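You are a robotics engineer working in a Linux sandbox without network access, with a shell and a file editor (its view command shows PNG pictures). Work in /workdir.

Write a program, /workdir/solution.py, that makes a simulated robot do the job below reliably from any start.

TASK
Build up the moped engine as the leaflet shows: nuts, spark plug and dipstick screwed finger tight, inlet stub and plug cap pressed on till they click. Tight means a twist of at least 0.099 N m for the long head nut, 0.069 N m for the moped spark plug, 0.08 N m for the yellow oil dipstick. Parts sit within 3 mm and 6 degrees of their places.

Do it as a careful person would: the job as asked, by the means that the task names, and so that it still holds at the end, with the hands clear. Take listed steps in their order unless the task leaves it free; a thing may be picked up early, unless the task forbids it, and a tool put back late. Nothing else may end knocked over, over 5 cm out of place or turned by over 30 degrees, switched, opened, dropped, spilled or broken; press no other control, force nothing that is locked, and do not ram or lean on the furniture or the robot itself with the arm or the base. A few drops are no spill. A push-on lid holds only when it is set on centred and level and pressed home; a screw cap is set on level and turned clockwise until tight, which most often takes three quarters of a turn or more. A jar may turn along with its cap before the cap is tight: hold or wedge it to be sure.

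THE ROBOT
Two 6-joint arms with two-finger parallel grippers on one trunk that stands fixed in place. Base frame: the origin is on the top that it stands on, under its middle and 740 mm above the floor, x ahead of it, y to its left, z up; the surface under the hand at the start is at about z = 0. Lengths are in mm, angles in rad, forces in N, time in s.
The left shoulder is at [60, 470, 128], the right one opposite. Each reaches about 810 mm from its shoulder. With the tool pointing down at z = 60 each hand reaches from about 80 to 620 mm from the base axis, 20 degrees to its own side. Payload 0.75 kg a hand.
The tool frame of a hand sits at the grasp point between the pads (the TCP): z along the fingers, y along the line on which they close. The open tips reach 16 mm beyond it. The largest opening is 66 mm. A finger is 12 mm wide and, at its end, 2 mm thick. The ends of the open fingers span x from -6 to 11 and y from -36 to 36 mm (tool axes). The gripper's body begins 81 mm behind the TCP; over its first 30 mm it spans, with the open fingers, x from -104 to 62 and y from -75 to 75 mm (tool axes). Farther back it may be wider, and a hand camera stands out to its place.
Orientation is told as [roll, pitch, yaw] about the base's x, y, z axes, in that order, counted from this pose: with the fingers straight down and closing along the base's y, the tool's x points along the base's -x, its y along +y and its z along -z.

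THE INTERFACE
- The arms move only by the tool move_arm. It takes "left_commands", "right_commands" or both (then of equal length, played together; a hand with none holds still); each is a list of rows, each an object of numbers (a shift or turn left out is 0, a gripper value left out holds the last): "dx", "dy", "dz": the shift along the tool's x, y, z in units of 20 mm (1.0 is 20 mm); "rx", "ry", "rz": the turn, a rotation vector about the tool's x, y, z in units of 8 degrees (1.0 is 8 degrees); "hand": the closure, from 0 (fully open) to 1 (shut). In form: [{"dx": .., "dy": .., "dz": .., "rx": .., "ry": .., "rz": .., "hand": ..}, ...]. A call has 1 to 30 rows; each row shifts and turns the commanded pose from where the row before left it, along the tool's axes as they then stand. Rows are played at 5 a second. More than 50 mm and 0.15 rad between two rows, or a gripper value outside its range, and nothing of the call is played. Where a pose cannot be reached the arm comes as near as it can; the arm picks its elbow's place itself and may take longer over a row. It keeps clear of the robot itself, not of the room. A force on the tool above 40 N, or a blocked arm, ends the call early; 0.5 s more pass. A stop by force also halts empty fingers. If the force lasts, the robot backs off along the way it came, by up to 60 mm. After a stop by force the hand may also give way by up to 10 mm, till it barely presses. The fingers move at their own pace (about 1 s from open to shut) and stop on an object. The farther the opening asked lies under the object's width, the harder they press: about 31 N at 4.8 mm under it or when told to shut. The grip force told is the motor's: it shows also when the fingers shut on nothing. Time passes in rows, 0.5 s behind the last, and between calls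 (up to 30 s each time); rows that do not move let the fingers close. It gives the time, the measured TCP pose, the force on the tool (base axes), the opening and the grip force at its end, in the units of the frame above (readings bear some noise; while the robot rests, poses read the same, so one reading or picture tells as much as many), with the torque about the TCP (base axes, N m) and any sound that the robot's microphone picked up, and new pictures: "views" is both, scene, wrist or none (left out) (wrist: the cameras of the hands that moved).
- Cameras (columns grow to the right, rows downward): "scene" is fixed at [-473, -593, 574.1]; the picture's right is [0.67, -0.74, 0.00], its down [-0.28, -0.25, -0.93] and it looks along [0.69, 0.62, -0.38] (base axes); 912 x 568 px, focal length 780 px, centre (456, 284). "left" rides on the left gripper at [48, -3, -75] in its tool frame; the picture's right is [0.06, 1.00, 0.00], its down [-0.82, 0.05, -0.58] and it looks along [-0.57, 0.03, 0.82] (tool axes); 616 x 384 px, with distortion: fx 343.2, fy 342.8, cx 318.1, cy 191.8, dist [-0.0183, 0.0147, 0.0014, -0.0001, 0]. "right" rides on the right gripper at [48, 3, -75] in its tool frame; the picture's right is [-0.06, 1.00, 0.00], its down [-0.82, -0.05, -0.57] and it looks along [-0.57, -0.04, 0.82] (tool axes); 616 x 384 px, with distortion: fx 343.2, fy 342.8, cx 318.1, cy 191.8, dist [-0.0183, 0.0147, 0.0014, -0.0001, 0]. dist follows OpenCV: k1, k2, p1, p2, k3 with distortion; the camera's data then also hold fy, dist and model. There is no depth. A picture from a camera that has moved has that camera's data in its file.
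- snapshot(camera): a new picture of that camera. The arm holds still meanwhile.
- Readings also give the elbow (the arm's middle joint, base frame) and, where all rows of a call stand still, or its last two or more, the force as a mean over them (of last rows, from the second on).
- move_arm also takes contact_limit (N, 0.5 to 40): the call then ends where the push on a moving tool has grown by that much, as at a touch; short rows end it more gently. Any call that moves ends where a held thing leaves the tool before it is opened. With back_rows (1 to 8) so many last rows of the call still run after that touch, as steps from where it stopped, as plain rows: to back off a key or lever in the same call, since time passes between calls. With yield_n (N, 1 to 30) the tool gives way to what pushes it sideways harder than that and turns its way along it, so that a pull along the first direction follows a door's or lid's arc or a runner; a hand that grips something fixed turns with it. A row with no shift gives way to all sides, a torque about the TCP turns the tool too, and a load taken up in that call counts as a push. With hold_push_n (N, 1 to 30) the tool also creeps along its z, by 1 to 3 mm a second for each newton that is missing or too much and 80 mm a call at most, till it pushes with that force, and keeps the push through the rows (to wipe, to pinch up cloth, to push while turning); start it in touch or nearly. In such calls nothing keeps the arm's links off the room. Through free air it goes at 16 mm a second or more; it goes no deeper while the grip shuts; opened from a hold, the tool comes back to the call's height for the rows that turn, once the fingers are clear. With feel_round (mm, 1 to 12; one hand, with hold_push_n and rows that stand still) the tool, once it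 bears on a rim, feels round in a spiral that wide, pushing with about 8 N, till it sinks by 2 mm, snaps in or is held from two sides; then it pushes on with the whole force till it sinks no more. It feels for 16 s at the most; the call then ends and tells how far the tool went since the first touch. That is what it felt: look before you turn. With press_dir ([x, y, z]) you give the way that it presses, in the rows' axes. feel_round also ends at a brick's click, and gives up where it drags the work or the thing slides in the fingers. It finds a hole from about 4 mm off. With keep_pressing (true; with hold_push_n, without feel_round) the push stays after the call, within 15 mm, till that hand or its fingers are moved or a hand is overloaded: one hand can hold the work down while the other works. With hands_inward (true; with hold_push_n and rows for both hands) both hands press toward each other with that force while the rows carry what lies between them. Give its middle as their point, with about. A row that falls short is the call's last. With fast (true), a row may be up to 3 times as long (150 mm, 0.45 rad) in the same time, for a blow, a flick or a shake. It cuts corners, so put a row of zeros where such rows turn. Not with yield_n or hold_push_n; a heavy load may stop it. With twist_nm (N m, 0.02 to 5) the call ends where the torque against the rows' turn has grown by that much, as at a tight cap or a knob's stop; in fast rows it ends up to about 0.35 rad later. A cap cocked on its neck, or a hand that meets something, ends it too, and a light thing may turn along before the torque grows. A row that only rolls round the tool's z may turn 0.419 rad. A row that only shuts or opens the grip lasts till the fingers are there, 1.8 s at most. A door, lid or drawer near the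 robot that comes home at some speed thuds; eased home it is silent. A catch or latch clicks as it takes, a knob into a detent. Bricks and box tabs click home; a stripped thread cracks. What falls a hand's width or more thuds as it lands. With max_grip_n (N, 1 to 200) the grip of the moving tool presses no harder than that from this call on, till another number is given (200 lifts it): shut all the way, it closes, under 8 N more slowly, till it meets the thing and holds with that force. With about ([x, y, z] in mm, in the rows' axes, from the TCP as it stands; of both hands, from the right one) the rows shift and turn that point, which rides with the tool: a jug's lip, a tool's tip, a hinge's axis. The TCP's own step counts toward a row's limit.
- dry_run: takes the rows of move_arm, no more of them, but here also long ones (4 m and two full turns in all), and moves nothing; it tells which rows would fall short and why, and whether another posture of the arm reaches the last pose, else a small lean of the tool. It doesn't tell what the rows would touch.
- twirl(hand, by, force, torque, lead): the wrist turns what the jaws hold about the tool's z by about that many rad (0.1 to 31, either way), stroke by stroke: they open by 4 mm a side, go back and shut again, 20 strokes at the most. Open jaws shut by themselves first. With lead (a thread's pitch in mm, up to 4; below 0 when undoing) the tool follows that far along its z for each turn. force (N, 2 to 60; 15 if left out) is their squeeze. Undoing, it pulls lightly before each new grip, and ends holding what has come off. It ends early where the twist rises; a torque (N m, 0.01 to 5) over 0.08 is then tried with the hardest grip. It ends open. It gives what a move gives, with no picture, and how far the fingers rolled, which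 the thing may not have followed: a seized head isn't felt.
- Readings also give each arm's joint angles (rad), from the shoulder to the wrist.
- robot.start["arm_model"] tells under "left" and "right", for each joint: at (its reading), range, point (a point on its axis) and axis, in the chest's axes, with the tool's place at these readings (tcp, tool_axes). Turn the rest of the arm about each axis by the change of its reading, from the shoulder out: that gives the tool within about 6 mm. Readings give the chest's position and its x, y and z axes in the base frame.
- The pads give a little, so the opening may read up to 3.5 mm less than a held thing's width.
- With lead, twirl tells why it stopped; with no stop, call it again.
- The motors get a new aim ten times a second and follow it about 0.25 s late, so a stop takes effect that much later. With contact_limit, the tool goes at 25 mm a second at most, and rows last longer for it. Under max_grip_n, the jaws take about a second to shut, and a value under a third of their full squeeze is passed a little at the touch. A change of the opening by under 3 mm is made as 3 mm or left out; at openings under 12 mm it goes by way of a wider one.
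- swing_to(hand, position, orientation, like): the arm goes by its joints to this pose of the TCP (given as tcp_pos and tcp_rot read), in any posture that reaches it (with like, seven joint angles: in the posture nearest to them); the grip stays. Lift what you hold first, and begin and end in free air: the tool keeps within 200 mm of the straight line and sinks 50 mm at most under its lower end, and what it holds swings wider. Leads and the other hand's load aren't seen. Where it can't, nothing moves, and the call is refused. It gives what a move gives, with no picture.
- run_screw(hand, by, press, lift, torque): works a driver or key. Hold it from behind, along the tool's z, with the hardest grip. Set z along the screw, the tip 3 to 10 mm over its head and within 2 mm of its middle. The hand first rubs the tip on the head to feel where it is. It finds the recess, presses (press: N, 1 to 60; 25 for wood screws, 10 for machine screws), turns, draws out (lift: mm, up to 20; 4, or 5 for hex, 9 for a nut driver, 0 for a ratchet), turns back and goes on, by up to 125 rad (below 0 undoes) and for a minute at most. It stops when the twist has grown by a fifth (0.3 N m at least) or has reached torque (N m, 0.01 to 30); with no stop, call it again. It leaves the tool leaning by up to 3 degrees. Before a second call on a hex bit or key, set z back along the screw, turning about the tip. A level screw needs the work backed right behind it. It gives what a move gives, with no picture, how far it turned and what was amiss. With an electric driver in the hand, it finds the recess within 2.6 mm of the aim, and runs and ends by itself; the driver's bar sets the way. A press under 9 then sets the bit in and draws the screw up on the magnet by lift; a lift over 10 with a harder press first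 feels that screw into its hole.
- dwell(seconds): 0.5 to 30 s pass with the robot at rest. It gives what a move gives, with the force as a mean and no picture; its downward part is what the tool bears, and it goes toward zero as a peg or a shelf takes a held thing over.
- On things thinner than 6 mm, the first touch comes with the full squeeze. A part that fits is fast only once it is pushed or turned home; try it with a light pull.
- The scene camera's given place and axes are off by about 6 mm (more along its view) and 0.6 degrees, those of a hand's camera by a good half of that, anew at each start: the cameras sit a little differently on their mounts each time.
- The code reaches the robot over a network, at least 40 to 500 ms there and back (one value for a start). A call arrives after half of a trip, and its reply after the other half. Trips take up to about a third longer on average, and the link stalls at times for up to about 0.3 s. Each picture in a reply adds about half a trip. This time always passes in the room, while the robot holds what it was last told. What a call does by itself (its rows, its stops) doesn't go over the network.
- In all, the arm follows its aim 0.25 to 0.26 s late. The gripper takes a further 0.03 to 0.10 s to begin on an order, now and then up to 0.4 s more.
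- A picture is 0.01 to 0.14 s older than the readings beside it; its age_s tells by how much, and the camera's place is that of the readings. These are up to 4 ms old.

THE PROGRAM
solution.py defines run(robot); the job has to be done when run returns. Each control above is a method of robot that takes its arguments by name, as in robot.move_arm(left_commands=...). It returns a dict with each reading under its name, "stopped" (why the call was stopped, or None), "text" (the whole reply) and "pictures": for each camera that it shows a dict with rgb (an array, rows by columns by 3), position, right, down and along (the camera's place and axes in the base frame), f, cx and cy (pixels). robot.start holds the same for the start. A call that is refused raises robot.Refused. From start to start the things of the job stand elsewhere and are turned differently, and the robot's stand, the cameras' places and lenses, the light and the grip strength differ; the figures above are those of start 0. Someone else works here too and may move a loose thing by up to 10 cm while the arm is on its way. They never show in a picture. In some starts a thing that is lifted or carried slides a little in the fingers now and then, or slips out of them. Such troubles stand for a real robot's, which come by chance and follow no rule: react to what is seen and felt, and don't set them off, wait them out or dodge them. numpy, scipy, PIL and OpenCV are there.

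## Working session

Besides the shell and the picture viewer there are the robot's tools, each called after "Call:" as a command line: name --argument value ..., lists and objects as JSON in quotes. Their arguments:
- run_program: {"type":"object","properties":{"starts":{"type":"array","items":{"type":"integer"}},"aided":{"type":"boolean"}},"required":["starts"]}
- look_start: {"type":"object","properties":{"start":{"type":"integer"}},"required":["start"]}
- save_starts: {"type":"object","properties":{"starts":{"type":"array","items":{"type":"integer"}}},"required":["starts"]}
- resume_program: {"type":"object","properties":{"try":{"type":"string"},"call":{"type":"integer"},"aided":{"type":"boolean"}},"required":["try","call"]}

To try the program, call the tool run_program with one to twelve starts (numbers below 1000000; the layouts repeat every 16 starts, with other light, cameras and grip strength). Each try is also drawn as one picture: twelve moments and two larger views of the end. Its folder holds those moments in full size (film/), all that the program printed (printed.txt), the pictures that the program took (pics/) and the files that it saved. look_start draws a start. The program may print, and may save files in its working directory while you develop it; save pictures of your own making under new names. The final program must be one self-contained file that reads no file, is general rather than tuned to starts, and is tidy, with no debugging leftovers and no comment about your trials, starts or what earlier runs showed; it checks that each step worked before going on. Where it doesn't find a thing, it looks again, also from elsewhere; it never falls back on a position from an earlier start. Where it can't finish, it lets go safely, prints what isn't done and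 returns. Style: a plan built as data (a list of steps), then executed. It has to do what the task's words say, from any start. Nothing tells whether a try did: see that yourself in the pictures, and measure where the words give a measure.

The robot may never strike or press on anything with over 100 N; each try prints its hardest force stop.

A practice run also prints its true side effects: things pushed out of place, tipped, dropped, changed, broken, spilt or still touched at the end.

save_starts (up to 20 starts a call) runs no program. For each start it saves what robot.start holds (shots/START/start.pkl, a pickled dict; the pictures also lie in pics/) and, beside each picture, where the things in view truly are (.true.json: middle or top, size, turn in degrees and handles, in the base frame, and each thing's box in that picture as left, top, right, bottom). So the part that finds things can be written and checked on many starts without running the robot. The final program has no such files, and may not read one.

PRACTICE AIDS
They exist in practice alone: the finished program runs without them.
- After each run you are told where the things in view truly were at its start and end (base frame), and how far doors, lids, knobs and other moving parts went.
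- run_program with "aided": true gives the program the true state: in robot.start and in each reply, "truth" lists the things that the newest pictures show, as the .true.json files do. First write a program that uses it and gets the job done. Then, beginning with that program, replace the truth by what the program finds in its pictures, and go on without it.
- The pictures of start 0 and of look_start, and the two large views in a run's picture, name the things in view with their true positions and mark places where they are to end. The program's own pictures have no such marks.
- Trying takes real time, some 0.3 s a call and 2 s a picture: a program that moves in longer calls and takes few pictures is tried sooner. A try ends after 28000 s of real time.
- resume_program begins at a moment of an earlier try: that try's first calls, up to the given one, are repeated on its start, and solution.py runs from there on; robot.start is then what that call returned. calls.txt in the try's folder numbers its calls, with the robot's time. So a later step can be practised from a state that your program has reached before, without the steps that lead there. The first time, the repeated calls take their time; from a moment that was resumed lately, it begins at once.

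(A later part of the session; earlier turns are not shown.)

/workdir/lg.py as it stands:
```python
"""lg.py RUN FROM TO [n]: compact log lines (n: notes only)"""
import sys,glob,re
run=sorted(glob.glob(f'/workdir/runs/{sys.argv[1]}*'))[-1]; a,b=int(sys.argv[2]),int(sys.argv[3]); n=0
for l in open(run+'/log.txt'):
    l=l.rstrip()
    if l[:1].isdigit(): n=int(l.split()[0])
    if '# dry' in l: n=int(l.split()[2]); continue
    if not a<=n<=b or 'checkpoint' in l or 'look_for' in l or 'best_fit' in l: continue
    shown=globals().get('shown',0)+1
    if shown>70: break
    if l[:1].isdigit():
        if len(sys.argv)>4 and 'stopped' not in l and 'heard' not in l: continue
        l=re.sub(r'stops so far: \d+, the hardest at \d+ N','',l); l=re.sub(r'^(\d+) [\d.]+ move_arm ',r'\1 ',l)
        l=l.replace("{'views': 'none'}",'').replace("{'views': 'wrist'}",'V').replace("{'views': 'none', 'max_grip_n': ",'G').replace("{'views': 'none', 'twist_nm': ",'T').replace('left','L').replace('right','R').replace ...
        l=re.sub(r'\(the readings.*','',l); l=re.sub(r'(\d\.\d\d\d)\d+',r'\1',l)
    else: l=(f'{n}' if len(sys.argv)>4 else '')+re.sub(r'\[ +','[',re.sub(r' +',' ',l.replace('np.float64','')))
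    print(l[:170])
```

Call:
run_program --starts '[32,34,35,39,41,42,44,45]'

```text
start 32: the program ran to its end; ended at 2728 s after 1441 calls; force stops 0; side effects: none; picture: runs/041_start32/film.png
truly, at the start (base frame, mm): green base gasket middle [313.0, 459.0, 25.0], turned -90.0 degrees; cylinder barrel middle [176.0, 232.0, 35.0], turned 179.0 degrees; copper head gasket middle [423.0, 459.0, 25.0], turned -90.0 degrees; cylinder head middle [344.0, 324.0, 18.0], turned -95.0 degrees; thick head washer middle [210.0, -96.0, 22.0], turned -91.0 degrees; thick head washer middle [210.0, -136.0, 22.0], turned -91.0 degrees; thick head washer middle [209.0, -176.0, 22.0], turned -91.0 degrees; thick head washer middle [208.0, -216.0, 22.0], turned -91.0 degrees; reed valve block middle [401.0, 47.0, 23.0], turned -178.0 degrees; long head nut middle [306.0, -243.0, 19.0], turned 69.0 degrees; long head nut middle [353.0, -60.0, 7.0], turned 41.0 degrees; long head nut middle [251.0, -60.0, 12.0], turned 89.0 degrees; long head nut middle [98.0, -100.0, 7.0], turned 29.0 degrees; black inlet stub middle [269.0, -316.0, 21.0], turned 55.0 degrees; yellow oil dipstick middle [473.0, -250.0, 14.0], turned -34.0 degrees; moped spark plug middle [365.0, -186.0, 64.0], turned -91.0 degrees
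truly, at the end (base frame, mm): cylinder barrel middle [295.0, 165.0, 137.0], turned -91.0 degrees; cylinder head middle [295.0, 155.0, 191.0], turned -90.0 degrees; thick head washer middle [323.0, 127.0, 196.0], turned -93.0 degrees; thick head washer middle [323.0, 183.0, 196.0], turned -93.0 degrees; reed valve block middle [295.0, 70.0, 89.0], turned -90.0 degrees; long head nut middle [267.0, 183.0, 211.0], turned -78.0 degrees; long head nut middle [323.0, 127.0, 211.0], turned -52.0 degrees; long head nut middle [323.0, 183.0, 211.0], turned -51.0 degrees; long head nut middle [267.0, 127.0, 211.0], turned -18.0 degrees; black inlet stub middle [295.0, 70.0, 112.0], turned -151.0 degrees; yellow oil dipstick middle [295.0, 9.0, 100.0], turned -60.0 degrees; moped spark plug middle [295.0, 155.0, 211.0], turned -26.0 degrees; red plug cap middle [295.0, 155.0, 246.0], turned -22.0 degrees; jet needle middle [375.0, -383.0, 44.0], turned -90.0 degrees; brass float middle [302.0, -395.0, 38.0], turned -90.0 degrees; float chamber lid middle [237.0, -442.0, 32.0], turned -90.0 degrees
block@102 stub@195 dipstick@322 gasket@353 barrel@393 gasket@420 head@451 washer@514 washer@576 washer@638 washer@698 nut@829 nut@965 nut@1113 nut@1232 plug@1362 cap@1439 ALL DONE

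start 34: the program ran to its end; ended at 3229 s after 1710 calls; force stops 0; side effects: none; picture: runs/041_start34/film.png
truly, at the start (base frame, mm): green base gasket middle [275.0, 446.0, 25.0], turned -100.0 degrees; cylinder barrel middle [181.0, 291.0, 35.0], turned 173.0 degrees; copper head gasket middle [383.0, 427.0, 25.0], turned -100.0 degrees; cylinder head middle [330.0, 282.0, 18.0], turned -107.0 degrees; thick head washer middle [223.0, -176.0, 22.0], turned -89.0 degrees; thick head washer middle [224.0, -216.0, 22.0], turned -89.0 degrees; thick head washer middle [225.0, -256.0, 22.0], turned -89.0 degrees; thick head washer middle [225.0, -296.0, 22.0], turned -89.0 degrees; reed valve block middle [177.0, -167.0, 23.0], turned -6.0 degrees; long head nut middle [125.0, 147.0, 7.0], turned -166.0 degrees; long head nut middle [242.0, -330.0, 19.0], turned -9.0 degrees; long head nut middle [188.0, -350.0, 7.0], turned -155.0 degrees; long head nut middle [199.0, -102.0, 7.0], turned 118.0 degrees; black inlet stub middle [277.0, -157.0, 28.0], turned -177.0 degrees; yellow oil dipstick middle [341.0, -281.0, 26.0], turned 59.0 degrees; moped spark plug middle [381.0, -262.0, 64.0], turned -89.0 degrees
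truly, at the end (base frame, mm): cylinder barrel middle [295.0, 115.0, 137.0], turned -91.0 degrees; cylinder head middle [295.0, 105.0, 191.0], turned -91.0 degrees; thick head washer middle [323.0, 77.0, 196.0], turned 112.0 degrees; thick head washer middle [267.0, 133.0, 196.0], turned -94.0 degrees; thick head washer middle [267.0, 77.0, 196.0], turned -142.0 degrees; reed valve block middle [295.0, 21.0, 89.0], turned 91.0 degrees; long head nut middle [267.0, 77.0, 211.0], turned -91.0 degrees; long head nut middle [323.0, 77.0, 211.0], turned -11.0 degrees; long head nut middle [323.0, 133.0, 211.0], turned 104.0 degrees; long head nut middle [267.0, 133.0, 211.0], turned -59.0 degrees; black inlet stub middle [295.0, 21.0, 112.0], turned -141.0 degrees; yellow oil dipstick middle [295.0, -41.0, 100.0], turned 58.0 degrees; moped spark plug middle [295.0, 105.0, 211.0], turned -14.0 degrees; red plug cap middle [295.0, 105.0, 246.0], turned -45.0 degrees; jet needle middle [375.0, -433.0, 44.0], turned -90.0 degrees; brass float middle [302.0, -445.0, 38.0], turned -90.0 degrees
block@90 stub@134 dipstick@269 gasket@304 barrel@340 gasket@369 head@399 [435] Trouble: the washer is not where it was.
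[485] Trouble: the washer sits askew in the fingers.
[527] Trouble: the washer sits askew in the fingers.
[574] Trouble: a pose is out of reach.
[574] Trouble: a pose is out of reach.
washer@578 washer@645 [698] Trouble: the washer sits askew in the fingers.
washer@752 washer@822 [861] Trouble: the head nut is not where it was.
nut@1030 [1045] Trouble: the fingers missed the head nut.
[1102] Trouble: the head nut sits askew in the fingers.
nut@1219 nut@1343 [1469] Trouble: the head nut does not sit on its seat.
nut@1492 plug@1620 cap@1708 ALL DONE

start 35: the program ran to its end; ended at 2725 s after 1426 calls; force stops 0; side effects: none; picture: runs/041_start35/film.png
truly, at the start (base frame, mm): green base gasket middle [368.0, 383.0, 25.0], turned -112.0 degrees; cylinder barrel middle [128.0, 231.0, 35.0], turned -1.0 degrees; copper head gasket middle [470.0, 342.0, 25.0], turned -112.0 degrees; cylinder head middle [141.0, 85.0, 18.0], turned -77.0 degrees; thick head washer middle [225.0, -152.0, 22.0], turned -90.0 degrees; thick head washer middle [225.0, -192.0, 22.0], turned -90.0 degrees; thick head washer middle [225.0, -232.0, 22.0], turned -90.0 degrees; thick head washer middle [225.0, -272.0, 22.0], turned -90.0 degrees; reed valve block middle [397.0, 33.0, 23.0], turned -173.0 degrees; long head nut middle [319.0, -340.0, 19.0], turned -138.0 degrees; long head nut middle [158.0, -368.0, 7.0], turned 88.0 degrees; long head nut middle [219.0, -103.0, 7.0], turned -87.0 degrees; long head nut middle [126.0, -171.0, 7.0], turned -72.0 degrees; black inlet stub middle [336.0, -94.0, 16.0], turned 102.0 degrees; yellow oil dipstick middle [166.0, -122.0, 14.0], turned 125.0 degrees; moped spark plug middle [381.0, -240.0, 64.0],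 turned -90.0 degrees
truly, at the end (base frame, mm): cylinder barrel middle [295.0, 115.0, 137.0], turned -90.0 degrees; cylinder head middle [295.0, 105.0, 191.0], turned 90.0 degrees; thick head washer middle [267.0, 133.0, 196.0], turned 83.0 degrees; thick head washer middle [267.0, 77.0, 196.0], turned -93.0 degrees; thick head washer middle [323.0, 77.0, 196.0], turned -95.0 degrees; reed valve block middle [295.0, 21.0, 89.0], turned -90.0 degrees; long head nut middle [267.0, 133.0, 211.0], turned -3.0 degrees; long head nut middle [267.0, 77.0, 211.0], turned -85.0 degrees; long head nut middle [323.0, 77.0, 211.0], turned -56.0 degrees; black inlet stub middle [295.0, 21.0, 112.0], turned 89.0 degrees; yellow oil dipstick middle [295.0, -41.0, 100.0], turned -59.0 degrees; moped spark plug middle [295.0, 105.0, 211.0], turned -15.0 degrees; red plug cap middle [295.0, 105.0, 246.0], turned 31.0 degrees; jet needle middle [375.0, -433.0, 44.0], turned -90.0 degrees; brass float middle [302.0, -445.0, 38.0], turned -90.0 degrees; float chamber lid middle [237.0, -492.0, 32.0], turned -90.0 degrees
block@87 stub@145 dipstick@253 gasket@284 barrel@320 gasket@349 head@379 washer@452 washer@520 washer@582 washer@652 nut@775 nut@897 nut@1046 [1098] Trouble: the head nut sits askew in the fingers.
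nut@1214 plug@1343 cap@1424 ALL DONE

start 39: the program ran to its end; ended at 3552 s after 1519 calls; force stops 0; side effects: none; picture: runs/041_start39/film.png
truly, at the start (base frame, mm): green base gasket middle [208.0, 564.0, 25.0], turned -105.0 degrees; cylinder barrel middle [347.0, 392.0, 35.0], turned -7.0 degrees; copper head gasket middle [314.0, 536.0, 25.0], turned -105.0 degrees; cylinder head middle [169.0, 280.0, 18.0], turned 74.0 degrees; thick head washer middle [205.0, -61.0, 22.0], turned -89.0 degrees; thick head washer middle [206.0, -101.0, 22.0], turned -89.0 degrees; thick head washer middle [207.0, -141.0, 22.0], turned -89.0 degrees; thick head washer middle [207.0, -181.0, 22.0], turned -89.0 degrees; reed valve block middle [391.0, 144.0, 23.0], turned -51.0 degrees; long head nut middle [129.0, 61.0, 7.0], turned 43.0 degrees; long head nut middle [313.0, -171.0, 19.0], turned 20.0 degrees; long head nut middle [312.0, -132.0, 19.0], turned 114.0 degrees; long head nut middle [25.0, 122.0, 7.0], turned -130.0 degrees; black inlet stub middle [139.0, -247.0, 16.0], turned 110.0 degrees; yellow oil dipstick middle [421.0, -258.0, 14.0], turned 150.0 degrees; moped spark plug middle [363.0, -145.0, 64.0], turned -89.0 degrees
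truly, at the end (base frame, mm): cylinder barrel middle [295.0, 215.0, 137.0], turned -90.0 degrees; cylinder head middle [295.0, 205.0, 191.0], turned -91.0 degrees; thick head washer middle [323.0, 177.0, 196.0], turned -103.0 degrees; thick head washer middle [267.0, 233.0, 196.0], turned -75.0 degrees; thick head washer middle [267.0, 177.0, 196.0], turned 21.0 degrees; reed valve block middle [295.0, 121.0, 89.0], turned -90.0 degrees; long head nut middle [323.0, 177.0, 211.0], turned -14.0 degrees; long head nut middle [267.0, 233.0, 211.0], turned -77.0 degrees; long head nut middle [267.0, 177.0, 211.0], turned -18.0 degrees; black inlet stub middle [295.0, 121.0, 112.0], turned 113.0 degrees; yellow oil dipstick middle [295.0, 59.0, 100.0], turned -61.0 degrees; moped spark plug middle [295.0, 205.0, 211.0], turned -31.0 degrees; red plug cap middle [295.0, 205.0, 246.0], turned 26.0 degrees; jet needle middle [375.0, -333.0, 44.0], turned -90.0 degrees; float chamber lid middle [237.0, -392.0, 32.0], turned -90.0 degrees; black carburettor top middle [290.0, -445.0, 32.0], turned -90.0 degrees
block@83 stub@165 dipstick@275 gasket@308 barrel@347 gasket@378 head@414 washer@449 washer@512 [564] Trouble: the washer sits askew in the fingers.
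[608] Trouble: the washer sits askew in the fingers.
washer@662 [712] Trouble: the washer sits askew in the fingers.
washer@765 nut@913 nut@1047 nut@1189 nut@1325 plug@1453 cap@1517 ALL DONE

start 41: the program ran to its end; ended at 2889 s after 1440 calls; force stops 0; side effects: none; picture: runs/041_start41/film.png
truly, at the start (base frame, mm): green base gasket middle [304.0, 525.0, 25.0], turned -97.0 degrees; cylinder barrel middle [70.0, 163.0, 35.0], turned -14.0 degrees; copper head gasket middle [414.0, 512.0, 25.0], turned -97.0 degrees; cylinder head middle [324.0, 382.0, 18.0], turned -100.0 degrees; thick head washer middle [225.0, -52.0, 22.0], turned -90.0 degrees; thick head washer middle [225.0, -92.0, 22.0], turned -90.0 degrees; thick head washer middle [225.0, -132.0, 22.0], turned -90.0 degrees; thick head washer middle [225.0, -172.0, 22.0], turned -90.0 degrees; reed valve block middle [190.0, 92.0, 19.0], turned 172.0 degrees; long head nut middle [329.0, -42.0, 19.0], turned 51.0 degrees; long head nut middle [101.0, -134.0, 7.0], turned 19.0 degrees; long head nut middle [343.0, 7.0, 7.0], turned -86.0 degrees; long head nut middle [382.0, -16.0, 12.0], turned 96.0 degrees; black inlet stub middle [167.0, -62.0, 16.0], turned 127.0 degrees; yellow oil dipstick middle [464.0, -193.0, 14.0], turned 39.0 degrees; moped spark plug middle [381.0, -140.0, 64.0], turned -90.0 degrees
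truly, at the end (base frame, mm): cylinder barrel middle [295.0, 215.0, 137.0], turned -90.0 degrees; cylinder head middle [296.0, 206.0, 191.0], turned -90.0 degrees; thick head washer middle [323.0, 177.0, 196.0], turned -112.0 degrees; thick head washer middle [267.0, 233.0, 196.0], turned 89.0 degrees; thick head washer middle [267.0, 177.0, 196.0], turned -84.0 degrees; reed valve block middle [295.0, 121.0, 89.0], turned -90.0 degrees; long head nut middle [267.0, 233.0, 211.0], turned 78.0 degrees; long head nut middle [323.0, 177.0, 211.0], turned 6.0 degrees; long head nut middle [267.0, 177.0, 211.0], turned -77.0 degrees; long head nut middle [323.0, 233.0, 211.0], turned -49.0 degrees; black inlet stub middle [295.0, 121.0, 112.0], turned 116.0 degrees; yellow oil dipstick middle [295.0, 59.0, 100.0], turned -59.0 degrees; moped spark plug middle [296.0, 206.0, 211.0], turned -9.0 degrees; red plug cap middle [296.0, 205.0, 246.0], turned 146.0 degrees; jet needle middle [375.0, -333.0, 44.0], turned -90.0 degrees; float chamber lid middle [237.0, -392.0, 32.0], turned -90.0 degrees
block@74 stub@136 [145] Trouble: the dipstick is not where it was.
dipstick@267 gasket@301 barrel@333 gasket@361 head@392 washer@428 washer@490 washer@551 washer@611 nut@750 [767] Trouble: the head nut slipped out of the fingers.
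[811] Trouble: the fingers missed the head nut.
nut@958 [1007] Trouble: the head nut sits askew in the fingers.
nut@1120 nut@1242 plug@1372 cap@1438 ALL DONE

start 42: the program ran to its end; ended at 3420 s after 1532 calls; force stops 0; side effects: none; picture: runs/041_start42/film.png
truly, at the start (base frame, mm): green base gasket middle [323.0, 455.0, 25.0], turned -99.0 degrees; cylinder barrel middle [125.0, 165.0, 35.0], turned 146.0 degrees; copper head gasket middle [432.0, 438.0, 25.0], turned -99.0 degrees; cylinder head middle [279.0, 267.0, 18.0], turned -110.0 degrees; thick head washer middle [225.0, -152.0, 22.0], turned -90.0 degrees; thick head washer middle [225.0, -192.0, 22.0], turned -90.0 degrees; thick head washer middle [225.0, -232.0, 22.0], turned -90.0 degrees; thick head washer middle [225.0, -272.0, 22.0], turned -90.0 degrees; reed valve block middle [455.0, -338.0, 23.0], turned -53.0 degrees; long head nut middle [147.0, -6.0, 7.0], turned 144.0 degrees; long head nut middle [303.0, -122.0, 14.0], turned 93.0 degrees; long head nut middle [399.0, -98.0, 7.0], turned 46.0 degrees; black inlet stub middle [163.0, -85.0, 16.0], turned -145.0 degrees; yellow oil dipstick middle [326.0, -293.0, 26.0], turned 46.0 degrees; moped spark plug middle [381.0, -240.0, 64.0], turned -90.0 degrees; red plug cap middle [399.0, -51.0, 10.0], turned 70.0 degrees
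truly, at the end (base frame, mm): cylinder barrel middle [295.0, 115.0, 137.0], turned -90.0 degrees; cylinder head middle [295.0, 105.0, 191.0], turned -90.0 degrees; thick head washer middle [323.0, 77.0, 196.0], turned -111.0 degrees; thick head washer middle [323.0, 132.0, 196.0], turned -95.0 degrees; reed valve block middle [295.0, 21.0, 89.0], turned 90.0 degrees; long head nut middle [267.0, 133.0, 211.0], turned -59.0 degrees; long head nut middle [323.0, 77.0, 211.0], turned -134.0 degrees; long head nut middle [267.0, 77.0, 211.0], turned -23.0 degrees; long head nut middle [323.0, 133.0, 211.0], turned 3.0 degrees; black inlet stub middle [295.0, 21.0, 112.0], turned 52.0 degrees; yellow oil dipstick middle [295.0, -41.0, 100.0], turned -105.0 degrees; moped spark plug middle [295.0, 105.0, 211.0], turned -15.0 degrees; red plug cap middle [295.0, 105.0, 246.0], turned -18.0 degrees; jet needle middle [375.0, -433.0, 44.0], turned -90.0 degrees; brass float middle [302.0, -445.0, 38.0], turned -90.0 degrees; float chamber lid middle [237.0, -492.0, 32.0], turned -90.0 degrees
block@81 stub@147 dipstick@278 [301] Trouble: the green base gasket does not go in.
gasket@344 barrel@378 gasket@406 head@433 [493] Trouble: a pose is out of reach.
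[493] Trouble: a pose is out of reach.
washer@497 washer@557 [619] Trouble: the washer sits askew in the fingers.
washer@671 washer@730 [792] Trouble: the head nut does not go in.
nut@899 nut@1031 nut@1156 nut@1281 [1347] Trouble: the spark plug does not go in.
plug@1467 cap@1530 ALL DONE

start 44: the program ran to its end; ended at 2965 s after 1539 calls; force stops 0; side effects: none; picture: runs/041_start44/film.png
truly, at the start (base frame, mm): green base gasket middle [222.0, 535.0, 25.0], turned -75.0 degrees; cylinder barrel middle [129.0, 268.0, 35.0], turned -124.0 degrees; copper head gasket middle [328.0, 562.0, 25.0], turned -75.0 degrees; cylinder head middle [305.0, 384.0, 18.0], turned -73.0 degrees; thick head washer middle [219.0, -45.0, 22.0], turned -90.0 degrees; thick head washer middle [219.0, -85.0, 22.0], turned -90.0 degrees; thick head washer middle [219.0, -125.0, 22.0], turned -90.0 degrees; thick head washer middle [219.0, -165.0, 22.0], turned -90.0 degrees; reed valve block middle [366.0, 3.0, 14.0], turned 84.0 degrees; long head nut middle [378.0, 259.0, 12.0], turned 0.0 degrees; long head nut middle [440.0, -173.0, 7.0], turned 106.0 degrees; long head nut middle [326.0, -127.0, 19.0], turned 149.0 degrees; long head nut middle [397.0, 206.0, 7.0], turned -58.0 degrees; black inlet stub middle [308.0, 11.0, 20.0], turned 100.0 degrees; yellow oil dipstick middle [134.0, -97.0, 14.0], turned -137.0 degrees; moped spark plug middle [375.0, -132.0, 64.0], turned -90.0 degrees
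truly, at the end (base frame, mm): cylinder barrel middle [295.0, 215.0, 137.0], turned -90.0 degrees; cylinder head middle [295.0, 205.0, 191.0], turned 90.0 degrees; thick head washer middle [323.0, 177.0, 196.0], turned -103.0 degrees; thick head washer middle [323.0, 233.0, 196.0], turned 86.0 degrees; reed valve block middle [295.0, 121.0, 89.0], turned -90.0 degrees; long head nut middle [267.0, 177.0, 211.0], turned -94.0 degrees; long head nut middle [267.0, 233.0, 211.0], turned 18.0 degrees; long head nut middle [323.0, 177.0, 211.0], turned -58.0 degrees; long head nut middle [323.0, 233.0, 211.0], turned -52.0 degrees; black inlet stub middle [295.0, 121.0, 112.0], turned -46.0 degrees; yellow oil dipstick middle [295.0, 59.0, 100.0], turned 139.0 degrees; moped spark plug middle [295.0, 205.0, 211.0], turned 60.0 degrees; red plug cap middle [295.0, 205.0, 246.0], turned -31.0 degrees; jet needle middle [375.0, -333.0, 44.0], turned -90.0 degrees; float chamber lid middle [237.0, -392.0, 32.0], turned -90.0 degrees; black carburettor top middle [290.0, -445.0, 32.0], turned -90.0 degrees
block@75 stub@149 dipstick@262 gasket@296 barrel@337 gasket@365 [376] Trouble: the cylinder head is not where it was.
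head@412 washer@448 washer@509 washer@572 [622] Trouble: the washer sits askew in the fingers.
washer@681 nut@826 nut@950 [1029] Trouble: the head nut sits askew in the fingers.
[1058] Trouble: the fingers missed the head nut.
nut@1169 nut@1315 plug@1458 cap@1537 ALL DONE

start 45: the program ran to its end; ended at 3517 s after 1533 calls; force stops 0; side effects: none; picture: runs/041_start45/film.png
truly, at the start (base frame, mm): green base gasket middle [220.0, 435.0, 25.0], turned -90.0 degrees; cylinder barrel middle [110.0, 302.0, 35.0], turned -118.0 degrees; copper head gasket middle [330.0, 436.0, 25.0], turned -90.0 degrees; cylinder head middle [258.0, 276.0, 18.0], turned 20.0 degrees; thick head washer middle [225.0, -152.0, 22.0], turned -90.0 degrees; thick head washer middle [225.0, -192.0, 22.0], turned -90.0 degrees; thick head washer middle [225.0, -232.0, 22.0], turned -90.0 degrees; thick head washer middle [225.0, -272.0, 22.0], turned -90.0 degrees; reed valve block middle [135.0, -54.0, 23.0], turned -178.0 degrees; long head nut middle [112.0, 133.0, 7.0], turned -11.0 degrees; long head nut middle [191.0, -105.0, 7.0], turned 4.0 degrees; long head nut middle [306.0, -164.0, 19.0], turned 19.0 degrees; long head nut middle [59.0, -97.0, 7.0], turned 129.0 degrees; black inlet stub middle [315.0, -102.0, 16.0], turned 131.0 degrees; yellow oil dipstick middle [212.0, -329.0, 26.0], turned 133.0 degrees; moped spark plug middle [381.0, -240.0, 64.0], turned -90.0 degrees
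truly, at the end (base frame, mm): cylinder barrel middle [295.0, 115.0, 137.0], turned -90.0 degrees; cylinder head middle [295.0, 105.0, 191.0], turned -90.0 degrees; thick head washer middle [323.0, 77.0, 196.0], turned -104.0 degrees; thick head washer middle [323.0, 133.0, 196.0], turned -97.0 degrees; reed valve block middle [295.0, 21.0, 89.0], turned -90.0 degrees; long head nut middle [323.0, 133.0, 211.0], turned 5.0 degrees; long head nut middle [323.0, 77.0, 211.0], turned -24.0 degrees; long head nut middle [267.0, 133.0, 211.0], turned -59.0 degrees; long head nut middle [267.0, 77.0, 211.0], turned -76.0 degrees; black inlet stub middle [295.0, 21.0, 112.0], turned -46.0 degrees; yellow oil dipstick middle [295.0, -41.0, 100.0], turned 60.0 degrees; moped spark plug middle [295.0, 105.0, 211.0], turned -16.0 degrees; red plug cap middle [295.0, 105.0, 246.0], turned -28.0 degrees; jet needle middle [375.0, -433.0, 44.0], turned -90.0 degrees; brass float middle [302.0, -445.0, 38.0], turned -90.0 degrees; float chamber lid middle [237.0, -492.0, 32.0], turned -90.0 degrees
block@91 stub@143 dipstick@302 gasket@337 barrel@375 gasket@406 head@438 [494] Trouble: a pose is out of reach.
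[494] Trouble: a pose is out of reach.
washer@499 [550] Trouble: the washer sits askew in the fingers.
[592] Trouble: the washer sits askew in the fingers.
washer@644 washer@711 washer@773 nut@948 nut@1072 nut@1210 nut@1332 plug@1464 cap@1531 ALL DONE
```

```bash
cd /workdir && python3 lg.py 041_start42 470 499 | cut -c1-190 | head -70
```

```text
470 L 2 G200} [150.5 77.8 18.7] [0.8 2.1 6.3] [0.02 -0.11 -0.05] 15.6 33.1
471 L 7 V [148.8 76.1 53.1] [-0.3 -1.6 -1.8] [0.04 0.02 0.0] 15.6 33.3
 # held moved [-1.1 -0.1 0.2] [0. 0.3 0. ] off plan [-0.3 -0.1 3.2] [0. 0.6 0. ] q0.68
473 L 17 V [317.3 65.3 250.1] [-4.1 4.8 -2.2] [-0.04 -0.01 0.04] 15.6 33.2
475 L 11 V [276.4 67.0 273.8] [2.5 -3.6 1.8] [-0.07 -0.05 -0.01] 15.6 33.1
477 L 26 V [305.5 71.0 259.4] [0.3 -0.8 1.2] [0.06 0.04 0.03] 15.0 32.7
 # fit line_up moved [-0.4 -0.1 0.1] [0. -0. 0.] q0.56 n244
479 L 21 V [316.8 75.2 240.8] [2.7 -4.7 1.8] [0.06 0.03 -0.07] 15.0 32.8
 # held moved [0.2 0. -0.1] [0. -0.3 0. ] off plan [-0.1 -0. 3.1] [0. 0.4 0. ] q0.66
481 R 18 V [241.8 -90.4 260.3] [-0.8 -1.1 -0.9] [-0.04 0.06 -0.01] 26.9 0.1
483 R 18 V [421.2 -84.9 263.8] [-5.8 -3.0 -2.2] [-0.04 -0.04 -0.07] 26.9 0.1
 # held moved [-0.7 -0. 1.5] [0.1 -15.3 0. ] off plan [-0.8 -0.1 4.6] [0.1 -14.9 0. ] q0.65
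485 R 27  [262.3 -406.2 290.4] [1.4 1.0 2.3] [0.03 -0.02 0.07] 26.9 0.2
 # witness [278, 281] sees [-0.4 0. 1.1] [0.1 -15.3 0. ] off plan [-0.5 0. 4.2] [0.1 -14.9 0. ] q0.50 ADOPTED
486 L 7  [319.0 75.9 234.6] [-3.6 6.7 -3.8] [-0.05 0.0 0.0] 15.0 33.3
487 L 2  [321.5 71.8 229.0] [3.8 -4.9 2.7] [0.06 0.02 0.01] 15.0 32.8
488 L 2  [319.9 75.6 232.7] [-2.9 4.8 -2.8] [-0.05 -0.02 0.03] 15.0 32.9
489 L 2  [318.4 74.6 235.5] [-2.0 2.4 -2.1] [0.02 0.01 0.01] 15.0 33.0
490 L 9 V [318.8 73.0 224.4] [3.4 -3.9 2.1] [0.03 -0.02 -0.01] 15.0 32.9
 # held moved [-0. -0.1 0. ] [-0. -0. 0.1] off plan [-0.8 -0.2 4.6] [0.1 -14.9 0.1] q0.64
 # entered [0.6 -0.5 -3.6]
491 L 4  [318.8 72.9 214.0] [4.5 -6.3 2.9] [0.05 0.03 -0.05] 15.0 33.2
492 L 2  [318.8 72.9 214.0] [0.9 -1.6 0.6] [0.06 0.0 -0.05] 15.0 32.9
493 L 2 G200} [318.4 73.1 214.2] [0.1 -0.8 -0.4] [0.01 0.0 -0.02] 24.8 0.0
 # Trouble: a pose is out of reach.
 # Trouble: a pose is out of reach.
495 L 16 V [304.7 67.4 259.0] [1.7 -4.9 2.8] [0.0 -0.02 0.06] 24.8 0.0
497 L 30 V [307.6 87.1 262.4] [2.7 -4.0 1.7] [0.07 0.02 -0.05] 24.8 0.1
 # sits True [-0.2 -0.4 0.7] False
 # pick washer [230. -187. 21.] ((-3.0), 'right', 'z', -3, 'd', 4, 'open', 29, 'tilt', 2) 0.0s
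 # pick washer [231. -267. 21.] ((-3.0), 'right', 'z', -3, 'd', 4, 'open', 29, 'tilt', 0) 0.0s
 # pick washer [231. -227. 21.] ((-3.0), 'right', 'z', -3, 'd', 4, 'open', 29, 'tilt', 2) 0.0s
 # pick washer [230. -187. 21.] ((-3.0), 'right', 'z', -3, 'd', 4, 'open', 29, 'tilt', 2) 0.0s
499 L 11  [264.1 386.2 295.0] [0.9 -1.3 1.6] [0.01 -0.05 0.03] 24.8 0.1
```

```bash
cd /workdir && cat src/85_mount.py
```

```text
# ---------------------------------------------------------------- mounting

WRIST_FRICTION = 0.04
HARD_DOWN = 0.25


def guide_of(bench, step):
    return next(thing for thing in bench.things if thing.kind is step.guide and thing.mounted)


def line_up(bench, arm, step):
    """Looks at the step's guide with the part in hand, and gives the part's seat."""
    bench.retire(arm.other)
    found = best_seat(arm, step, bench.engine, arm.held, min(arm.width + 10, WIDEST), bench.space(arm))
    if found is None:
        park(bench, arm)
        raise Trouble(f"the {step.kind.name} cannot be brought to its seat")
    seat, guide = found[1], guide_of(bench, step)
    mouth = apply(inv(guide.T) @ seat, Z * step.entry)
    shape = guide.kind.shape.around(mouth, 30 if step.kind.small else 75)
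    hover = seat @ shift(z=step.entry) @ inv(arm.held)
    asides = [(-12, 0), (15, 40), (15, -40)] if step.kind.small else [(0, 0), (0, 85), (0, -85), (40, 0)]
    poses = [shift(z=height) @ hover @ turn(Z, roll * DEG) @ shift(x, y)
             for height in (16, 30, 45) for roll in (0, 35, -35, 70, -70) for x, y in asides]
    views = bench.look_from(arm, poses, shape, guide.T, guide, 3 if step.kind.small else 2,
                            mouth + circle(9, 2, n=12) if step.kind.small else None)
    T = fit(shape, guide.T, views, (1.5, 1.5, 1, 0.004, 0.004, 0.015), 6.0, bench.screens(arm, guide, arm.load), pivot=mouth)[0]
    return T @ inv(guide.T) @ seat


def height_over(seat, arm):
    return apply(inv(seat), arm.load.T[:3, 3])[2]


def sunk(step, part):
    """How far the whole underside of the part lies below the mouth of its guide."""
    corners = step.kind.shape.corners
    return step.entry - apply(inv(part.seat) @ part.T, corners[corners[:, 2] < 0.5])[:, 2].max()


def enter(bench, arm, step, seat):
    """Brings the part onto its guide; where it bears on the rim, it is led round in circles until it sinks."""
    def tool(height, aside=0.0):
        return seat @ pose(Z * (step.entry + height) + aside) @ inv(arm.held)

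    def check(closely=False):
        check_hold(bench, arm, closely)
        if step.kind.small and askew(arm, 5, (22 if step.kind.flat else 10) * DEG):
            raise Trouble(f"the {step.kind.name} sits askew in the fingers")

    part = arm.load
    come_down(bench, arm, tool(HOVER))
    check(closely=step.kind.small)
    part.seat, part.fitter, part.fast, arm.heard, held = seat, arm, False, "", arm.held
    arm.go(tool(4))
    arm.settle(tool(4))
    for radius in (0, 1.5, 3):
        angles = np.radians(range(0, 420, 60)) if radius else []
        arm.go(*(tool(-8, radius * heading(a)) for a in angles), tool(-8), pace=1 if radius else 0.6, free=False, look=True)
        check()
        part.guided = sunk(step, part) > 3.3
        if part.guided:
            return
        if not step.kind.small and differs(arm, held, 4, 4 * DEG):
            break
    raise Trouble(f"the {step.kind.name} does not go in")


def take_again(bench, step, part):
    """Takes hold of a part that is on its guide but not home, and gives the arm."""
    space, final = Space(screens_of(bench.others(part))), final_grips(bench, step)
    part.seat = frame(part.seat[:3, 3], part.seat[:3, 2], part.T[:3, 0])
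    rise = apply(inv(part.seat), part.T[:3, 3])[2]
    back = shift(z=-max(STANDOFF, step.entry - rise))
    options = [(comfort(arm, tool) + comfort(arm, tool @ back) + min(room, 4) / 2 + (arm is part.fitter), arm, grip, opening)
               for arm in final for grip in final[arm] for tool in [part.T @ grip.T]
               for room, opening in [widest_room(space, part.seat @ shift(z=step.drop + 2) @ grip.T, grip.width)]]
    _, arm, grip, opening = max(options, key=lambda option: option[0])
    bench.retire(arm.other)
    arm.set_fingers(opening)
    bench.travel(arm, part.T @ grip.T @ back)
    part.guided = False
    arm.hold(part, grip, close_on(arm, part, part.T, grip))
    part.guided = True
    return arm


def lower(arm, step):
    arm.go(arm.load.seat @ shift(z=step.drop - 2.5) @ inv(arm.held), pace=0.6, free=False)


def leave(arm, step):
    """Lets go of the part on its guide, and draws the hand up and away."""
    arm.go(arm.tool, free=False)
    let_go(arm, back=max(STANDOFF, step.entry - step.drop), margin=4)


def clicked(arm):
    return "snap" in arm.heard or "click" in arm.heard


def press(arm, step, part):
    """Presses the part home, ever harder, and tells whether it clicked."""
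    arm.set_fingers(0)
    for push in (8, 14, 20, 25, 30, 34, 38, 42):
        arm.go(part.seat @ inv(arm.held), push=-Z * push)
        if clicked(arm) or arm.wrench[2] > 31 or height_over(part.seat, arm) < -7:
            break
    arm.go(arm.tool, free=False)
    return clicked(arm)


def screw(arm, step, part):
    """Turns the part down stroke by stroke, and tells whether it got tight."""
    waist, corners, notch, seat = arm.grip.waist, step.kind.shape.corners, 2 * np.pi / step.kind.turns, part.seat
    widest = 2 * norm(corners[corners[:, 2] > waist.z, :2], axis=1).max()
    height = np.clip(height_over(seat, arm), 0, step.drop + 1)

    def grip_anew(back, off=0.0):
        arm.go(arm.tool, free=False)
        arm.release()
        arm.set_fingers(widest + (20 if back else 9))
        if back:
            arm.roll(-back)
        arm.go(frame(apply(seat, Z * (max(height, 0) + waist.z + TIP)), -seat[:3, 2], arm.tool[:3, 0]) @ shift(-off))
        arm.set_fingers(0)
        if not waist.width - 5 < arm.width < widest + 4:
            raise Trouble(f"the {step.kind.name} is not between the fingers")

    def tighten():
        """Turns on in small steps, through the rising twist, until the part is hard down or the fingers slip."""
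        twists = []
        for _ in range(2):
            grip_anew(notch * (arm.q[5] > 2.3), PAD)
            for _ in range(11):
                arm.roll(0.04, off=PAD)
                twists.append(arm.wrench[5] - WRIST_FRICTION)
                if twists[-1] > HARD_DOWN:
                    return True
            if np.mean(sorted(twists)[-4:]) < 0.8 * step.twist:
                return False
        return np.mean(sorted(twists)[-6:]) > 1.3 * step.twist

    while height > -2.5 * step.pitch:
        angle = 2.85 - arm.q[5]
        advance = step.pitch * angle / (2 * np.pi)
        arm.go(arm.tool, push=-3 * Z)
        start = arm.q[5]
        stopped = arm.roll(angle, advance, twist_nm=0.8 * step.twist)["stopped"]
        height -= max(advance * (arm.q[5] - start) / angle, 0.3)
        if (stopped or arm.wrench[5] - WRIST_FRICTION > step.twist) and tighten():
            return True
        grip_anew((arm.q[5] + 2.85) // notch * notch)
    return False


FIXINGS = {"press": press, "screw": screw}


def sits(bench, step, part):
    """Looks at a part that was lowered to its seat, notes where it is, and tells whether it sits there."""
    kind, seat, arm = step.kind, part.seat, part.fitter
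    part.T = seated = seat if step.fixing == "lay" else frame(seat[:3, 3], seat[:3, 2], part.T[:3, 0])
    part.lost, needed = False, CREDIBLE * (0.8 if part.guided else 1.5)
    views, screens = bench.inspect(arm, part), screens_of(bench.others(part))

    def look_for(starts, spread):
        return best_fit(kind, [fit(kind.shape, T, views, spread, 6.0, screens) for T in starts], views, screens)

    turns = np.arange(0, 2 * np.pi / kind.turns - 0.01, 0.35) if step.fixing == "screw" else [0]
    T, merit = look_for((seated @ shift(z=z) @ turn(Z, spin) for z in (0, 3.5, 7) for spin in turns), (1.5, 1.5, 2, 0.04, 0.04, 0.2))
    off = apply(inv(seat), T[:3, 3]) / (1.7 if step.fixing == "press" and part.fast else 1)
    if merit > needed and norm(off[:2]) < 3 and off[2] < 2.8 and angle_between(T[:3, 2], seat[:3, 2]) < 5 * DEG:
        part.T = frame(T[:3, 3], seat[:3, 2], T[:3, 0])
        return True
    tilts = (0.22, 0.45) if kind.flat else (0.27,) * kind.small
    leans = [np.eye(4)] + [turn(heading(k * np.pi / 4), tilt) for k in range(8) for tilt in tilts]
    starts = [T] + [seated @ shift(z=z) @ lean for z in np.arange(4, step.entry + 5, 4) for lean in leans]
    T, merit = look_for(starts, (2, 2, 3, 0.15, 0.15, 0.3))
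    part.T, part.lost = (T, False) if merit > max(needed, CREDIBLE) else (seated, True)
    return False


def on_guide(step, part):
    off = apply(inv(part.seat), part.T[:3, 3])
    return norm(off[:2]) < 4 and sunk(step, part) > 0 and angle_between(part.T[:3, 2], Z) < (30 if step.kind.flat else 10) * DEG


def check_mounted(bench, step, part):
    """Raises Trouble unless the part is on its seat and fast; notes where it is instead."""
    if not sits(bench, step, part):
        if part.lost:
            bench.locate(part.fitter, part)
        part.guided, part.fast = on_guide(step, part), False
        if not part.guided:
            part.seat = None
        raise Trouble(f"the {step.kind.name} does not sit on its seat")
    part.guided = True
    if step.fixing in FIXINGS and not part.fast:
        raise Trouble(f"the {step.kind.name} is not fast")
    part.mounted = True


def mount(bench, step, part):
    """One go at getting the part onto its seat and fast."""
    if part.guided:
        arm = take_again(bench, step, part)
    else:
        arm = bring(bench, step, part)
        enter(bench, arm, step, line_up(bench, arm, step))
        if step.fixing in FIXINGS and askew(arm, 2.5, 3.5 * DEG):
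            lower(arm, step)
            leave(arm, step)
            arm = take_again(bench, step, part)
    lower(arm, step)
    if step.fixing in FIXINGS:
        part.fast |= FIXINGS[step.fixing](arm, step, part)
    leave(arm, step)
```

```bash
cd /workdir && python3 lg.py 041_start39 512 665 | cut -c1-150 | grep -v "^ # pick" | head -170
```

```text
512 L 16 V [278.7 229.8 258.1] [1.9 -2.6 1.6] [0.09 -0.01 0.03] 25.2 0.0
 # sits True [-0.1 0.1 -0.5] False
514 L 30  [278.4 394.7 291.9] [0.0 -0.3 0.1] [-0.05 -0.04 -0.04] 25.2 0.0
515 L 3  [278.6 399.1 292.2] [1.2 -0.4 0.0] [-0.02 -0.02 -0.02] 25.2 0.2
517 R 14 V [228.1 -167.0 84.9] [-1.4 -2.2 0.0] [-0.04 -0.02 0.03] 26.9 0.0
519 R 22 V [213.5 -185.0 88.7] [1.6 2.2 0.3] [-0.06 -0.02 -0.02] 26.9 0.0
 # sight washer 2 34 [203. -179. 21.] -> [([203.0, -178.0, 21.0], 0), ([203.0, -178.0, 21.0], 0)] 0s
520 R 2 G200} [213.4 -185.1 89.1] [1.0 3.7 0.2] [0.01 -0.04 0.0] 29.7 0.2
522 R 14 V [208.9 -176.6 64.8] [-0.3 -2.8 -0.2] [-0.01 -0.01 0.05] 29.7 0.0
523 R 4  [208.6 -175.4 46.9] [-0.2 0.5 2.0] [-0.05 -0.01 -0.02] 29.7 0.0
524 R 3  [209.2 -174.7 32.7] [0.1 0.8 1.4] [-0.03 0.03 0.03] 29.7 0.1
525 R 2 G200} [208.8 -175.8 32.4] [0.3 -0.9 5.2] [-0.01 -0.01 0.02] 14.7 31.5
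526 R 7 V [208.7 -176.9 65.0] [0.0 0.4 -1.3] [0.01 -0.04 -0.03] 14.7 31.6
 # held moved [-0.4 0.3 0.2] [-0. 0.4 -0. ] off plan [-1.8 0.3 -0. ] [-0. 0.1 -0. ] q0.69
528 R 13 V [121.8 -8.0 28.9] [0.2 1.0 -0.2] [-0.02 0.01 0.03] 14.7 31.7
 # held moved [-0. 0. 0.] [0. 0. 0.] off plan [-1.8 0.3 0. ] [0. 0.1 -0. ] q0.69
529 R 4  [121.2 -7.8 15.1] [0.1 0.9 1.5] [-0.03 -0.01 -0.05] 14.7 32.0
530 R 2 G200} [115.5 -6.9 15.1] [-2.4 1.4 3.8] [-0.01 -0.02 -0.04] 26.6 0.1
531 R 4  [122.3 -9.3 41.1] [0.5 -0.3 -2.1] [0.05 0.02 0.04] 26.9 0.0
535 R 18  [275.8 -404.2 289.3] [-2.1 -0.4 -0.7] [0.02 0.03 0.04] 26.9 0.1
537 L 27 V [117.9 -10.4 64.9] [-0.9 -0.5 1.7] [0.07 0.0 -0.02] 25.2 0.0
539 L 23 V [128.9 -24.8 62.2] [-1.3 4.6 -0.6] [-0.05 -0.03 0.05] 25.2 0.0
 # sight washer 2 34 [116. -12. 4.] -> [([116.0, -14.0, 1.0], 0), ([116.0, -14.0, 1.0], 0)] 0s
542 L 2 G200} [129.1 -25.2 62.3] [-1.2 2.8 0.1] [-0.01 -0.05 0.01] 29.4 0.1
544 L 24 V [115.5 -26.2 40.3] [0.1 -4.5 -0.2] [0.01 0.03 -0.04] 29.4 0.0
545 L 3  [116.2 -27.8 27.4] [0.0 -1.2 2.2] [0.02 -0.01 -0.03] 29.4 0.0
546 L 2  [115.2 -24.7 24.3] [0.2 2.0 1.0] [-0.03 0.0 -0.03] 29.4 0.1
547 L 2  [114.3 -27.6 24.1] [1.2 2.2 0.5] [-0.01 0.04 -0.03] 29.4 0.1
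548 L 3  [114.6 -28.5 15.0] [-0.7 1.3 7.9] [0.18 -0.09 0.05] 29.0 0.0
549 L 2 G200} [121.3 -27.7 15.2] [0.8 0.7 8.1] [0.13 -0.06 0.04] 15.7 32.2
550 L 7 V [120.8 -27.4 45.0] [-0.8 -0.2 -1.6] [-0.04 0.01 0.01] 15.7 32.0
 # held moved [-0.7 0.6 -0.1] [-0. -0.2 0. ] off plan [1.5 0.6 2.9] [-0. 0.5 0. ] q0.52
552 L 17 V [263.9 152.7 257.8] [-0.6 -0.5 -1.5] [-0.05 -0.03 0.02] 15.7 32.0
554 L 11 V [307.7 156.3 257.7] [-2.5 3.1 -2.0] [0.0 0.03 0.02] 15.7 31.9
556 L 18 V [221.2 155.5 273.3] [1.4 -0.7 -0.6] [-0.04 -0.03 -0.03] 15.7 32.1
 # fit line_up moved [-0.1 -0.6 -0. ] [0. -0. 0.] q0.53 n213
558 L 13 V [265.2 164.2 236.3] [2.3 -2.7 0.9] [0.07 0.06 -0.03] 15.7 32.5
 # held moved [-0. 0. 0.] [0. 0. -0.] off plan [1.4 0.7 2.9] [0. 0.5 -0. ] q0.59
560 R 18 V [170.9 24.0 268.9] [0.5 -4.9 -1.5] [-0.05 -0.01 -0.06] 26.9 0.1
562 R 10 V [168.0 101.1 251.9] [1.2 -6.0 -2.6] [0.01 0.03 0.04] 26.9 0.1
 # held moved [-1.5 0.1 2.4] [0. -15.5 0. ] off plan [-0. 0.7 5.3] [0. -15. -0.] q0.65
564 R 17  [275.9 -402.5 290.9] [-2.2 -0.1 -3.4] [-0.01 -0.07 -0.06] 26.9 0.1
 # witness [279, 219] sees [-3.7 -0.1 1.3] [0. -15.5 0. ] off plan [-2.3 0.5 4.2] [0. -15. -0.] q0.32 ADOPTED
 # enter TROUBLE the washer sits askew in the fingers
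 # Trouble: the washer sits askew in the fingers.
565 snapshot {'camera': 'L'}
 # held moved [0.1 0. 0.1] [-0. -0. -0.] off plan [0. 0.8 5.4] [0. -15. -0.] q0.61
567 R 18 V [172.1 23.3 268.9] [-0.9 -4.4 -1.7] [-0.02 -0.02 -0.04] 26.9 0.0
569 R 10 V [167.6 99.1 254.6] [-0.2 -6.8 -2.2] [0.01 0.03 0.07] 26.9 0.1
571 R 17  [275.1 -403.8 290.4] [-1.8 -1.4 -2.6] [-0.05 0.0 -0.03] 26.9 0.1
 # witness [278, 221] sees [0.3 -0.1 -0.5] [-0. 0.8 -0. ] off plan [0.4 0.7 4.9] [-0. -14.2 -0. ] q0.33
573 L 20 V [121.4 -38.6 26.6] [0.4 0.1 0.6] [0.05 -0.05 0.05] 15.7 32.1
 # held moved [-0.2 0.1 0. ] [-0. -0. -0.] off plan [-0.2 0.8 5.4] [0. -15. -0.] q0.64
574 L 4  [120.7 -35.7 12.7] [-0.2 2.7 6.8] [0.13 0.05 0.04] 15.7 32.1
575 L 2 G200} [123.1 -34.2 12.8] [-0.3 4.7 8.6] [0.06 0.11 0.0] 25.9 0.1
576 L 4  [126.0 -39.9 39.6] [-1.8 4.7 -0.3] [-0.02 -0.03 -0.02] 26.9 0.1
580 L 9 V [127.3 -39.5 51.4] [0.7 -5.8 -1.1] [0.02 0.09 0.04] 26.9 0.1
582 L 23 V [128.9 -24.9 56.4] [1.3 -3.7 -0.5] [0.09 0.0 0.04] 26.9 0.0
 # sight washer 2 34 [117. -21. 1.] -> [([116.0, -20.0, 1.0], 0), ([116.0, -20.0, 1.0], 0)] 0s
585 L 2 G200} [128.7 -24.8 56.7] [0.6 -2.5 -0.4] [0.0 -0.03 0.04] 29.7 0.1
587 L 14 V [114.4 -31.0 42.3] [0.8 3.6 1.0] [0.03 0.02 -0.01] 29.7 0.1
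588 L 3  [115.1 -33.0 25.8] [0.1 0.1 1.3] [0.04 0.0 -0.05] 29.7 0.0
```

```bash
cd /workdir && grep -h "witness" runs/041_*/log.txt | grep -v "^$" | awk '{print}' | cut -c1-140 | grep ADOPTED; echo; grep -c "witness" runs/041_*/log.txt; cat pv.py | head -30
```

```text
  # witness [280, 221] sees [ 0.5 -0.1  2.7] [ -0.  -13.6  -0. ] off plan [1.2 0.7 5.6] [  0.  -13.3   0. ] q0.28 ADOPTED
  # witness [283, 281] sees [-4.2 -0.   0.7] [  0.  -16.1   0. ] off plan [-2.3  0.4  3.9] [  0. -16.  -0.] q0.42 ADOPTED
  # witness [281, 281] sees [-4.4 -0.1  0.9] [ -0.  -13.8   0. ] off plan [-3.4  0.3  4. ] [  0.  -13.4   0. ] q0.46 ADOPTED
  # witness [280, 282] sees [-4.1  0.1  0.6] [  0.  -15.4   0. ] off plan [-3.1  0.6  3.7] [  0.1 -15.2   0. ] q0.49 ADOPTED
  # witness [278, 282] sees [-4.4  0.   1.5] [ -0.1 -16.   -0. ] off plan [-2.7  0.4  4.5] [ -0.1 -15.8  -0. ] q0.46 ADOPTED
  # witness [282, 221] sees [-1.3 -0.8  1.9] [-0.1 10.   0.7] off plan [-0.4 -0.4  1.7] [ 0.  13.4  1.2] q0.46 ADOPTED
  # witness [279, 221] sees [-0.4 -0.1  1.2] [  0.  -13.4   0. ] off plan [-0.3  0.6  0.5] [  0.  -13.1   0. ] q0.28 ADOPTED
  # witness [279, 219] sees [-3.7 -0.1  1.3] [  0.  -15.5   0. ] off plan [-2.3  0.5  4.2] [  0. -15.  -0.] q0.32 ADOPTED
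  # witness [280, 220] sees [-4.2 -0.1  1. ] [ -0.  -16.1  -0. ] off plan [-4.8  0.5  3.9] [ -0.  -15.9  -0. ] q0.36 ADOPTED
  # witness [279, 351] sees [ 1.  -0.1  2.2] [  0.  -14.5  -0. ] off plan [1.9 0.5 5.2] [  0.  -14.3   0. ] q0.32 ADOPTED
  # witness [170, 170] sees [ 1.2 -1.5  2.8] [1.1 0.4 0.2] off plan [ 1.4 -1.2  2.2] [1.8 0.4 0.1] q0.80 ADOPTED
  # witness [168, 170] sees [-3.2  1.9  2.7] [ 1.6  0.9 -0.4] off plan [-2.3  2.2  1.9] [16.6  1.4 -0.1] q0.79 ADOPTED
  # witness [174, 222] sees [-3.6  0.4  2.8] [-3.3 -1.1  0.3] off plan [-4.   0.5  2.3] [14.6 -1.7  0. ] q0.73 ADOPTED
  # witness [278, 281] sees [-0.4  0.   1.1] [  0.1 -15.3   0. ] off plan [-0.5  0.   4.2] [  0.1 -14.9   0. ] q0.50 ADOPTED
  # witness [216, 219] sees [ 0.7 -0.1  3.2] [  0.  -29.2   0. ] off plan [-0.  -0.4  5. ] [ -0.  -29.9   0. ] q0.28 ADOPTED
  # witness [218, 279] sees [ 4.2  0.  -0.6] [ 0.1 13.   0. ] off plan [ 1.9 -0.1  3.9] [  0.1 -16.8   0.1] q0.43 ADOPTED
  # witness [166, 169] sees [-2.  -0.8  2.5] [ 0.3 -0.6  0.1] off plan [-3.2 -0.6  3.1] [-6.6 -1.3  0.7] q0.67 ADOPTED
  # witness [223, 220] sees [-1.3  1.3  3.3] [-0.2  2.3  2.2] off plan [-2.   1.2  1.4] [-0.2  2.5  0.7] q0.75 ADOPTED
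  # witness [277, 277] sees [ 0.8 -0.   2.8] [  0.  -14.3   0. ] off plan [0.6 0.7 5.7] [  0.1 -14.2  -0. ] q0.37 ADOPTED
  # witness [222, 220] sees [-1.4  0.3  3.2] [-0.3  3.3 -0.8] off plan [-1.6  0.3  5.6] [-0.6  0.2 -0. ] q0.43 ADOPTED
  # witness [220, 222] sees [-1.6  0.   3.1] [0.3 5.2 0.5] off plan [-1.9 -0.1  3.3] [-0.1  5.  -3.2] q0.66 ADOPTED
  # witness [279, 282] sees [-0.2  0.   1.4] [  0.  -15.5   0. ] off plan [1.6 0.6 4.5] [  0.1 -15.1  -0.1] q0.47 ADOPTED
  # witness [280, 283] sees [-0.3  0.   1.5] [  0.  -14.4   0. ] off plan [3.7 0.6 4.5] [  0.1 -13.7   0.1] q0.44 ADOPTED
  # witness [278, 280] sees [-3.6 -0.1  2.5] [  0.  -15.3   0. ] off plan [-0.7  0.7  5.6] [  0.1 -14.5  -0. ] q0.39 ADOPTED

runs/041_start32/log.txt:20
runs/041_start34/log.txt:30
runs/041_start35/log.txt:23
runs/041_start39/log.txt:26
runs/041_start41/log.txt:24
runs/041_start42/log.txt:32
runs/041_start44/log.txt:24
runs/041_start45/log.txt:24
"""pv.py RUN call,call,... [cols] -> /tmp/m.png of the raw pictures of those calls"""
import sys,glob,pickle,os,cv2,numpy as np
run=sorted(glob.glob(f'/workdir/runs/{sys.argv[1]}*'))[-1]; want=[int(x) for x in sys.argv[2].split(',')]; cols=int(sys.argv[3]) if len(sys.argv)>3 else 2
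files=[p for p in sorted(glob.glob(run+'/pics/*.png'),key=lambda p:int(os.path.basename(p).split('_')[0])) if '/000_' not in p]
f=open(run+'/log.pkl','rb'); P={}
while True:
    try: n,name,kw,r=pickle.load(f)
    except EOFError: break
    for h in('left','right'):
        if kw.get('camera')==h or kw.get('views')=='wrist' and h+'_commands' in kw: P[n]=files.pop(0) if files else None
ims=[]
for n in want:
    n=min(P,key=lambda k:abs(k-n)); im=(255*(cv2.imread(P[n])/255.)**.75).astype(np.uint8)[::-1,::-1].copy(); cv2.putText(im,f'{n} {P[n][-9:-4]}',(3,15),0,.5,(0,255,0)); ims.append(im)
while len(ims)%cols: ims.append(ims[0]*0)
cv2.imwrite('/tmp/m.png',np.vstack([np.hstack(ims[i:i+cols]) for i in range(0,len(ims),cols)]))
```

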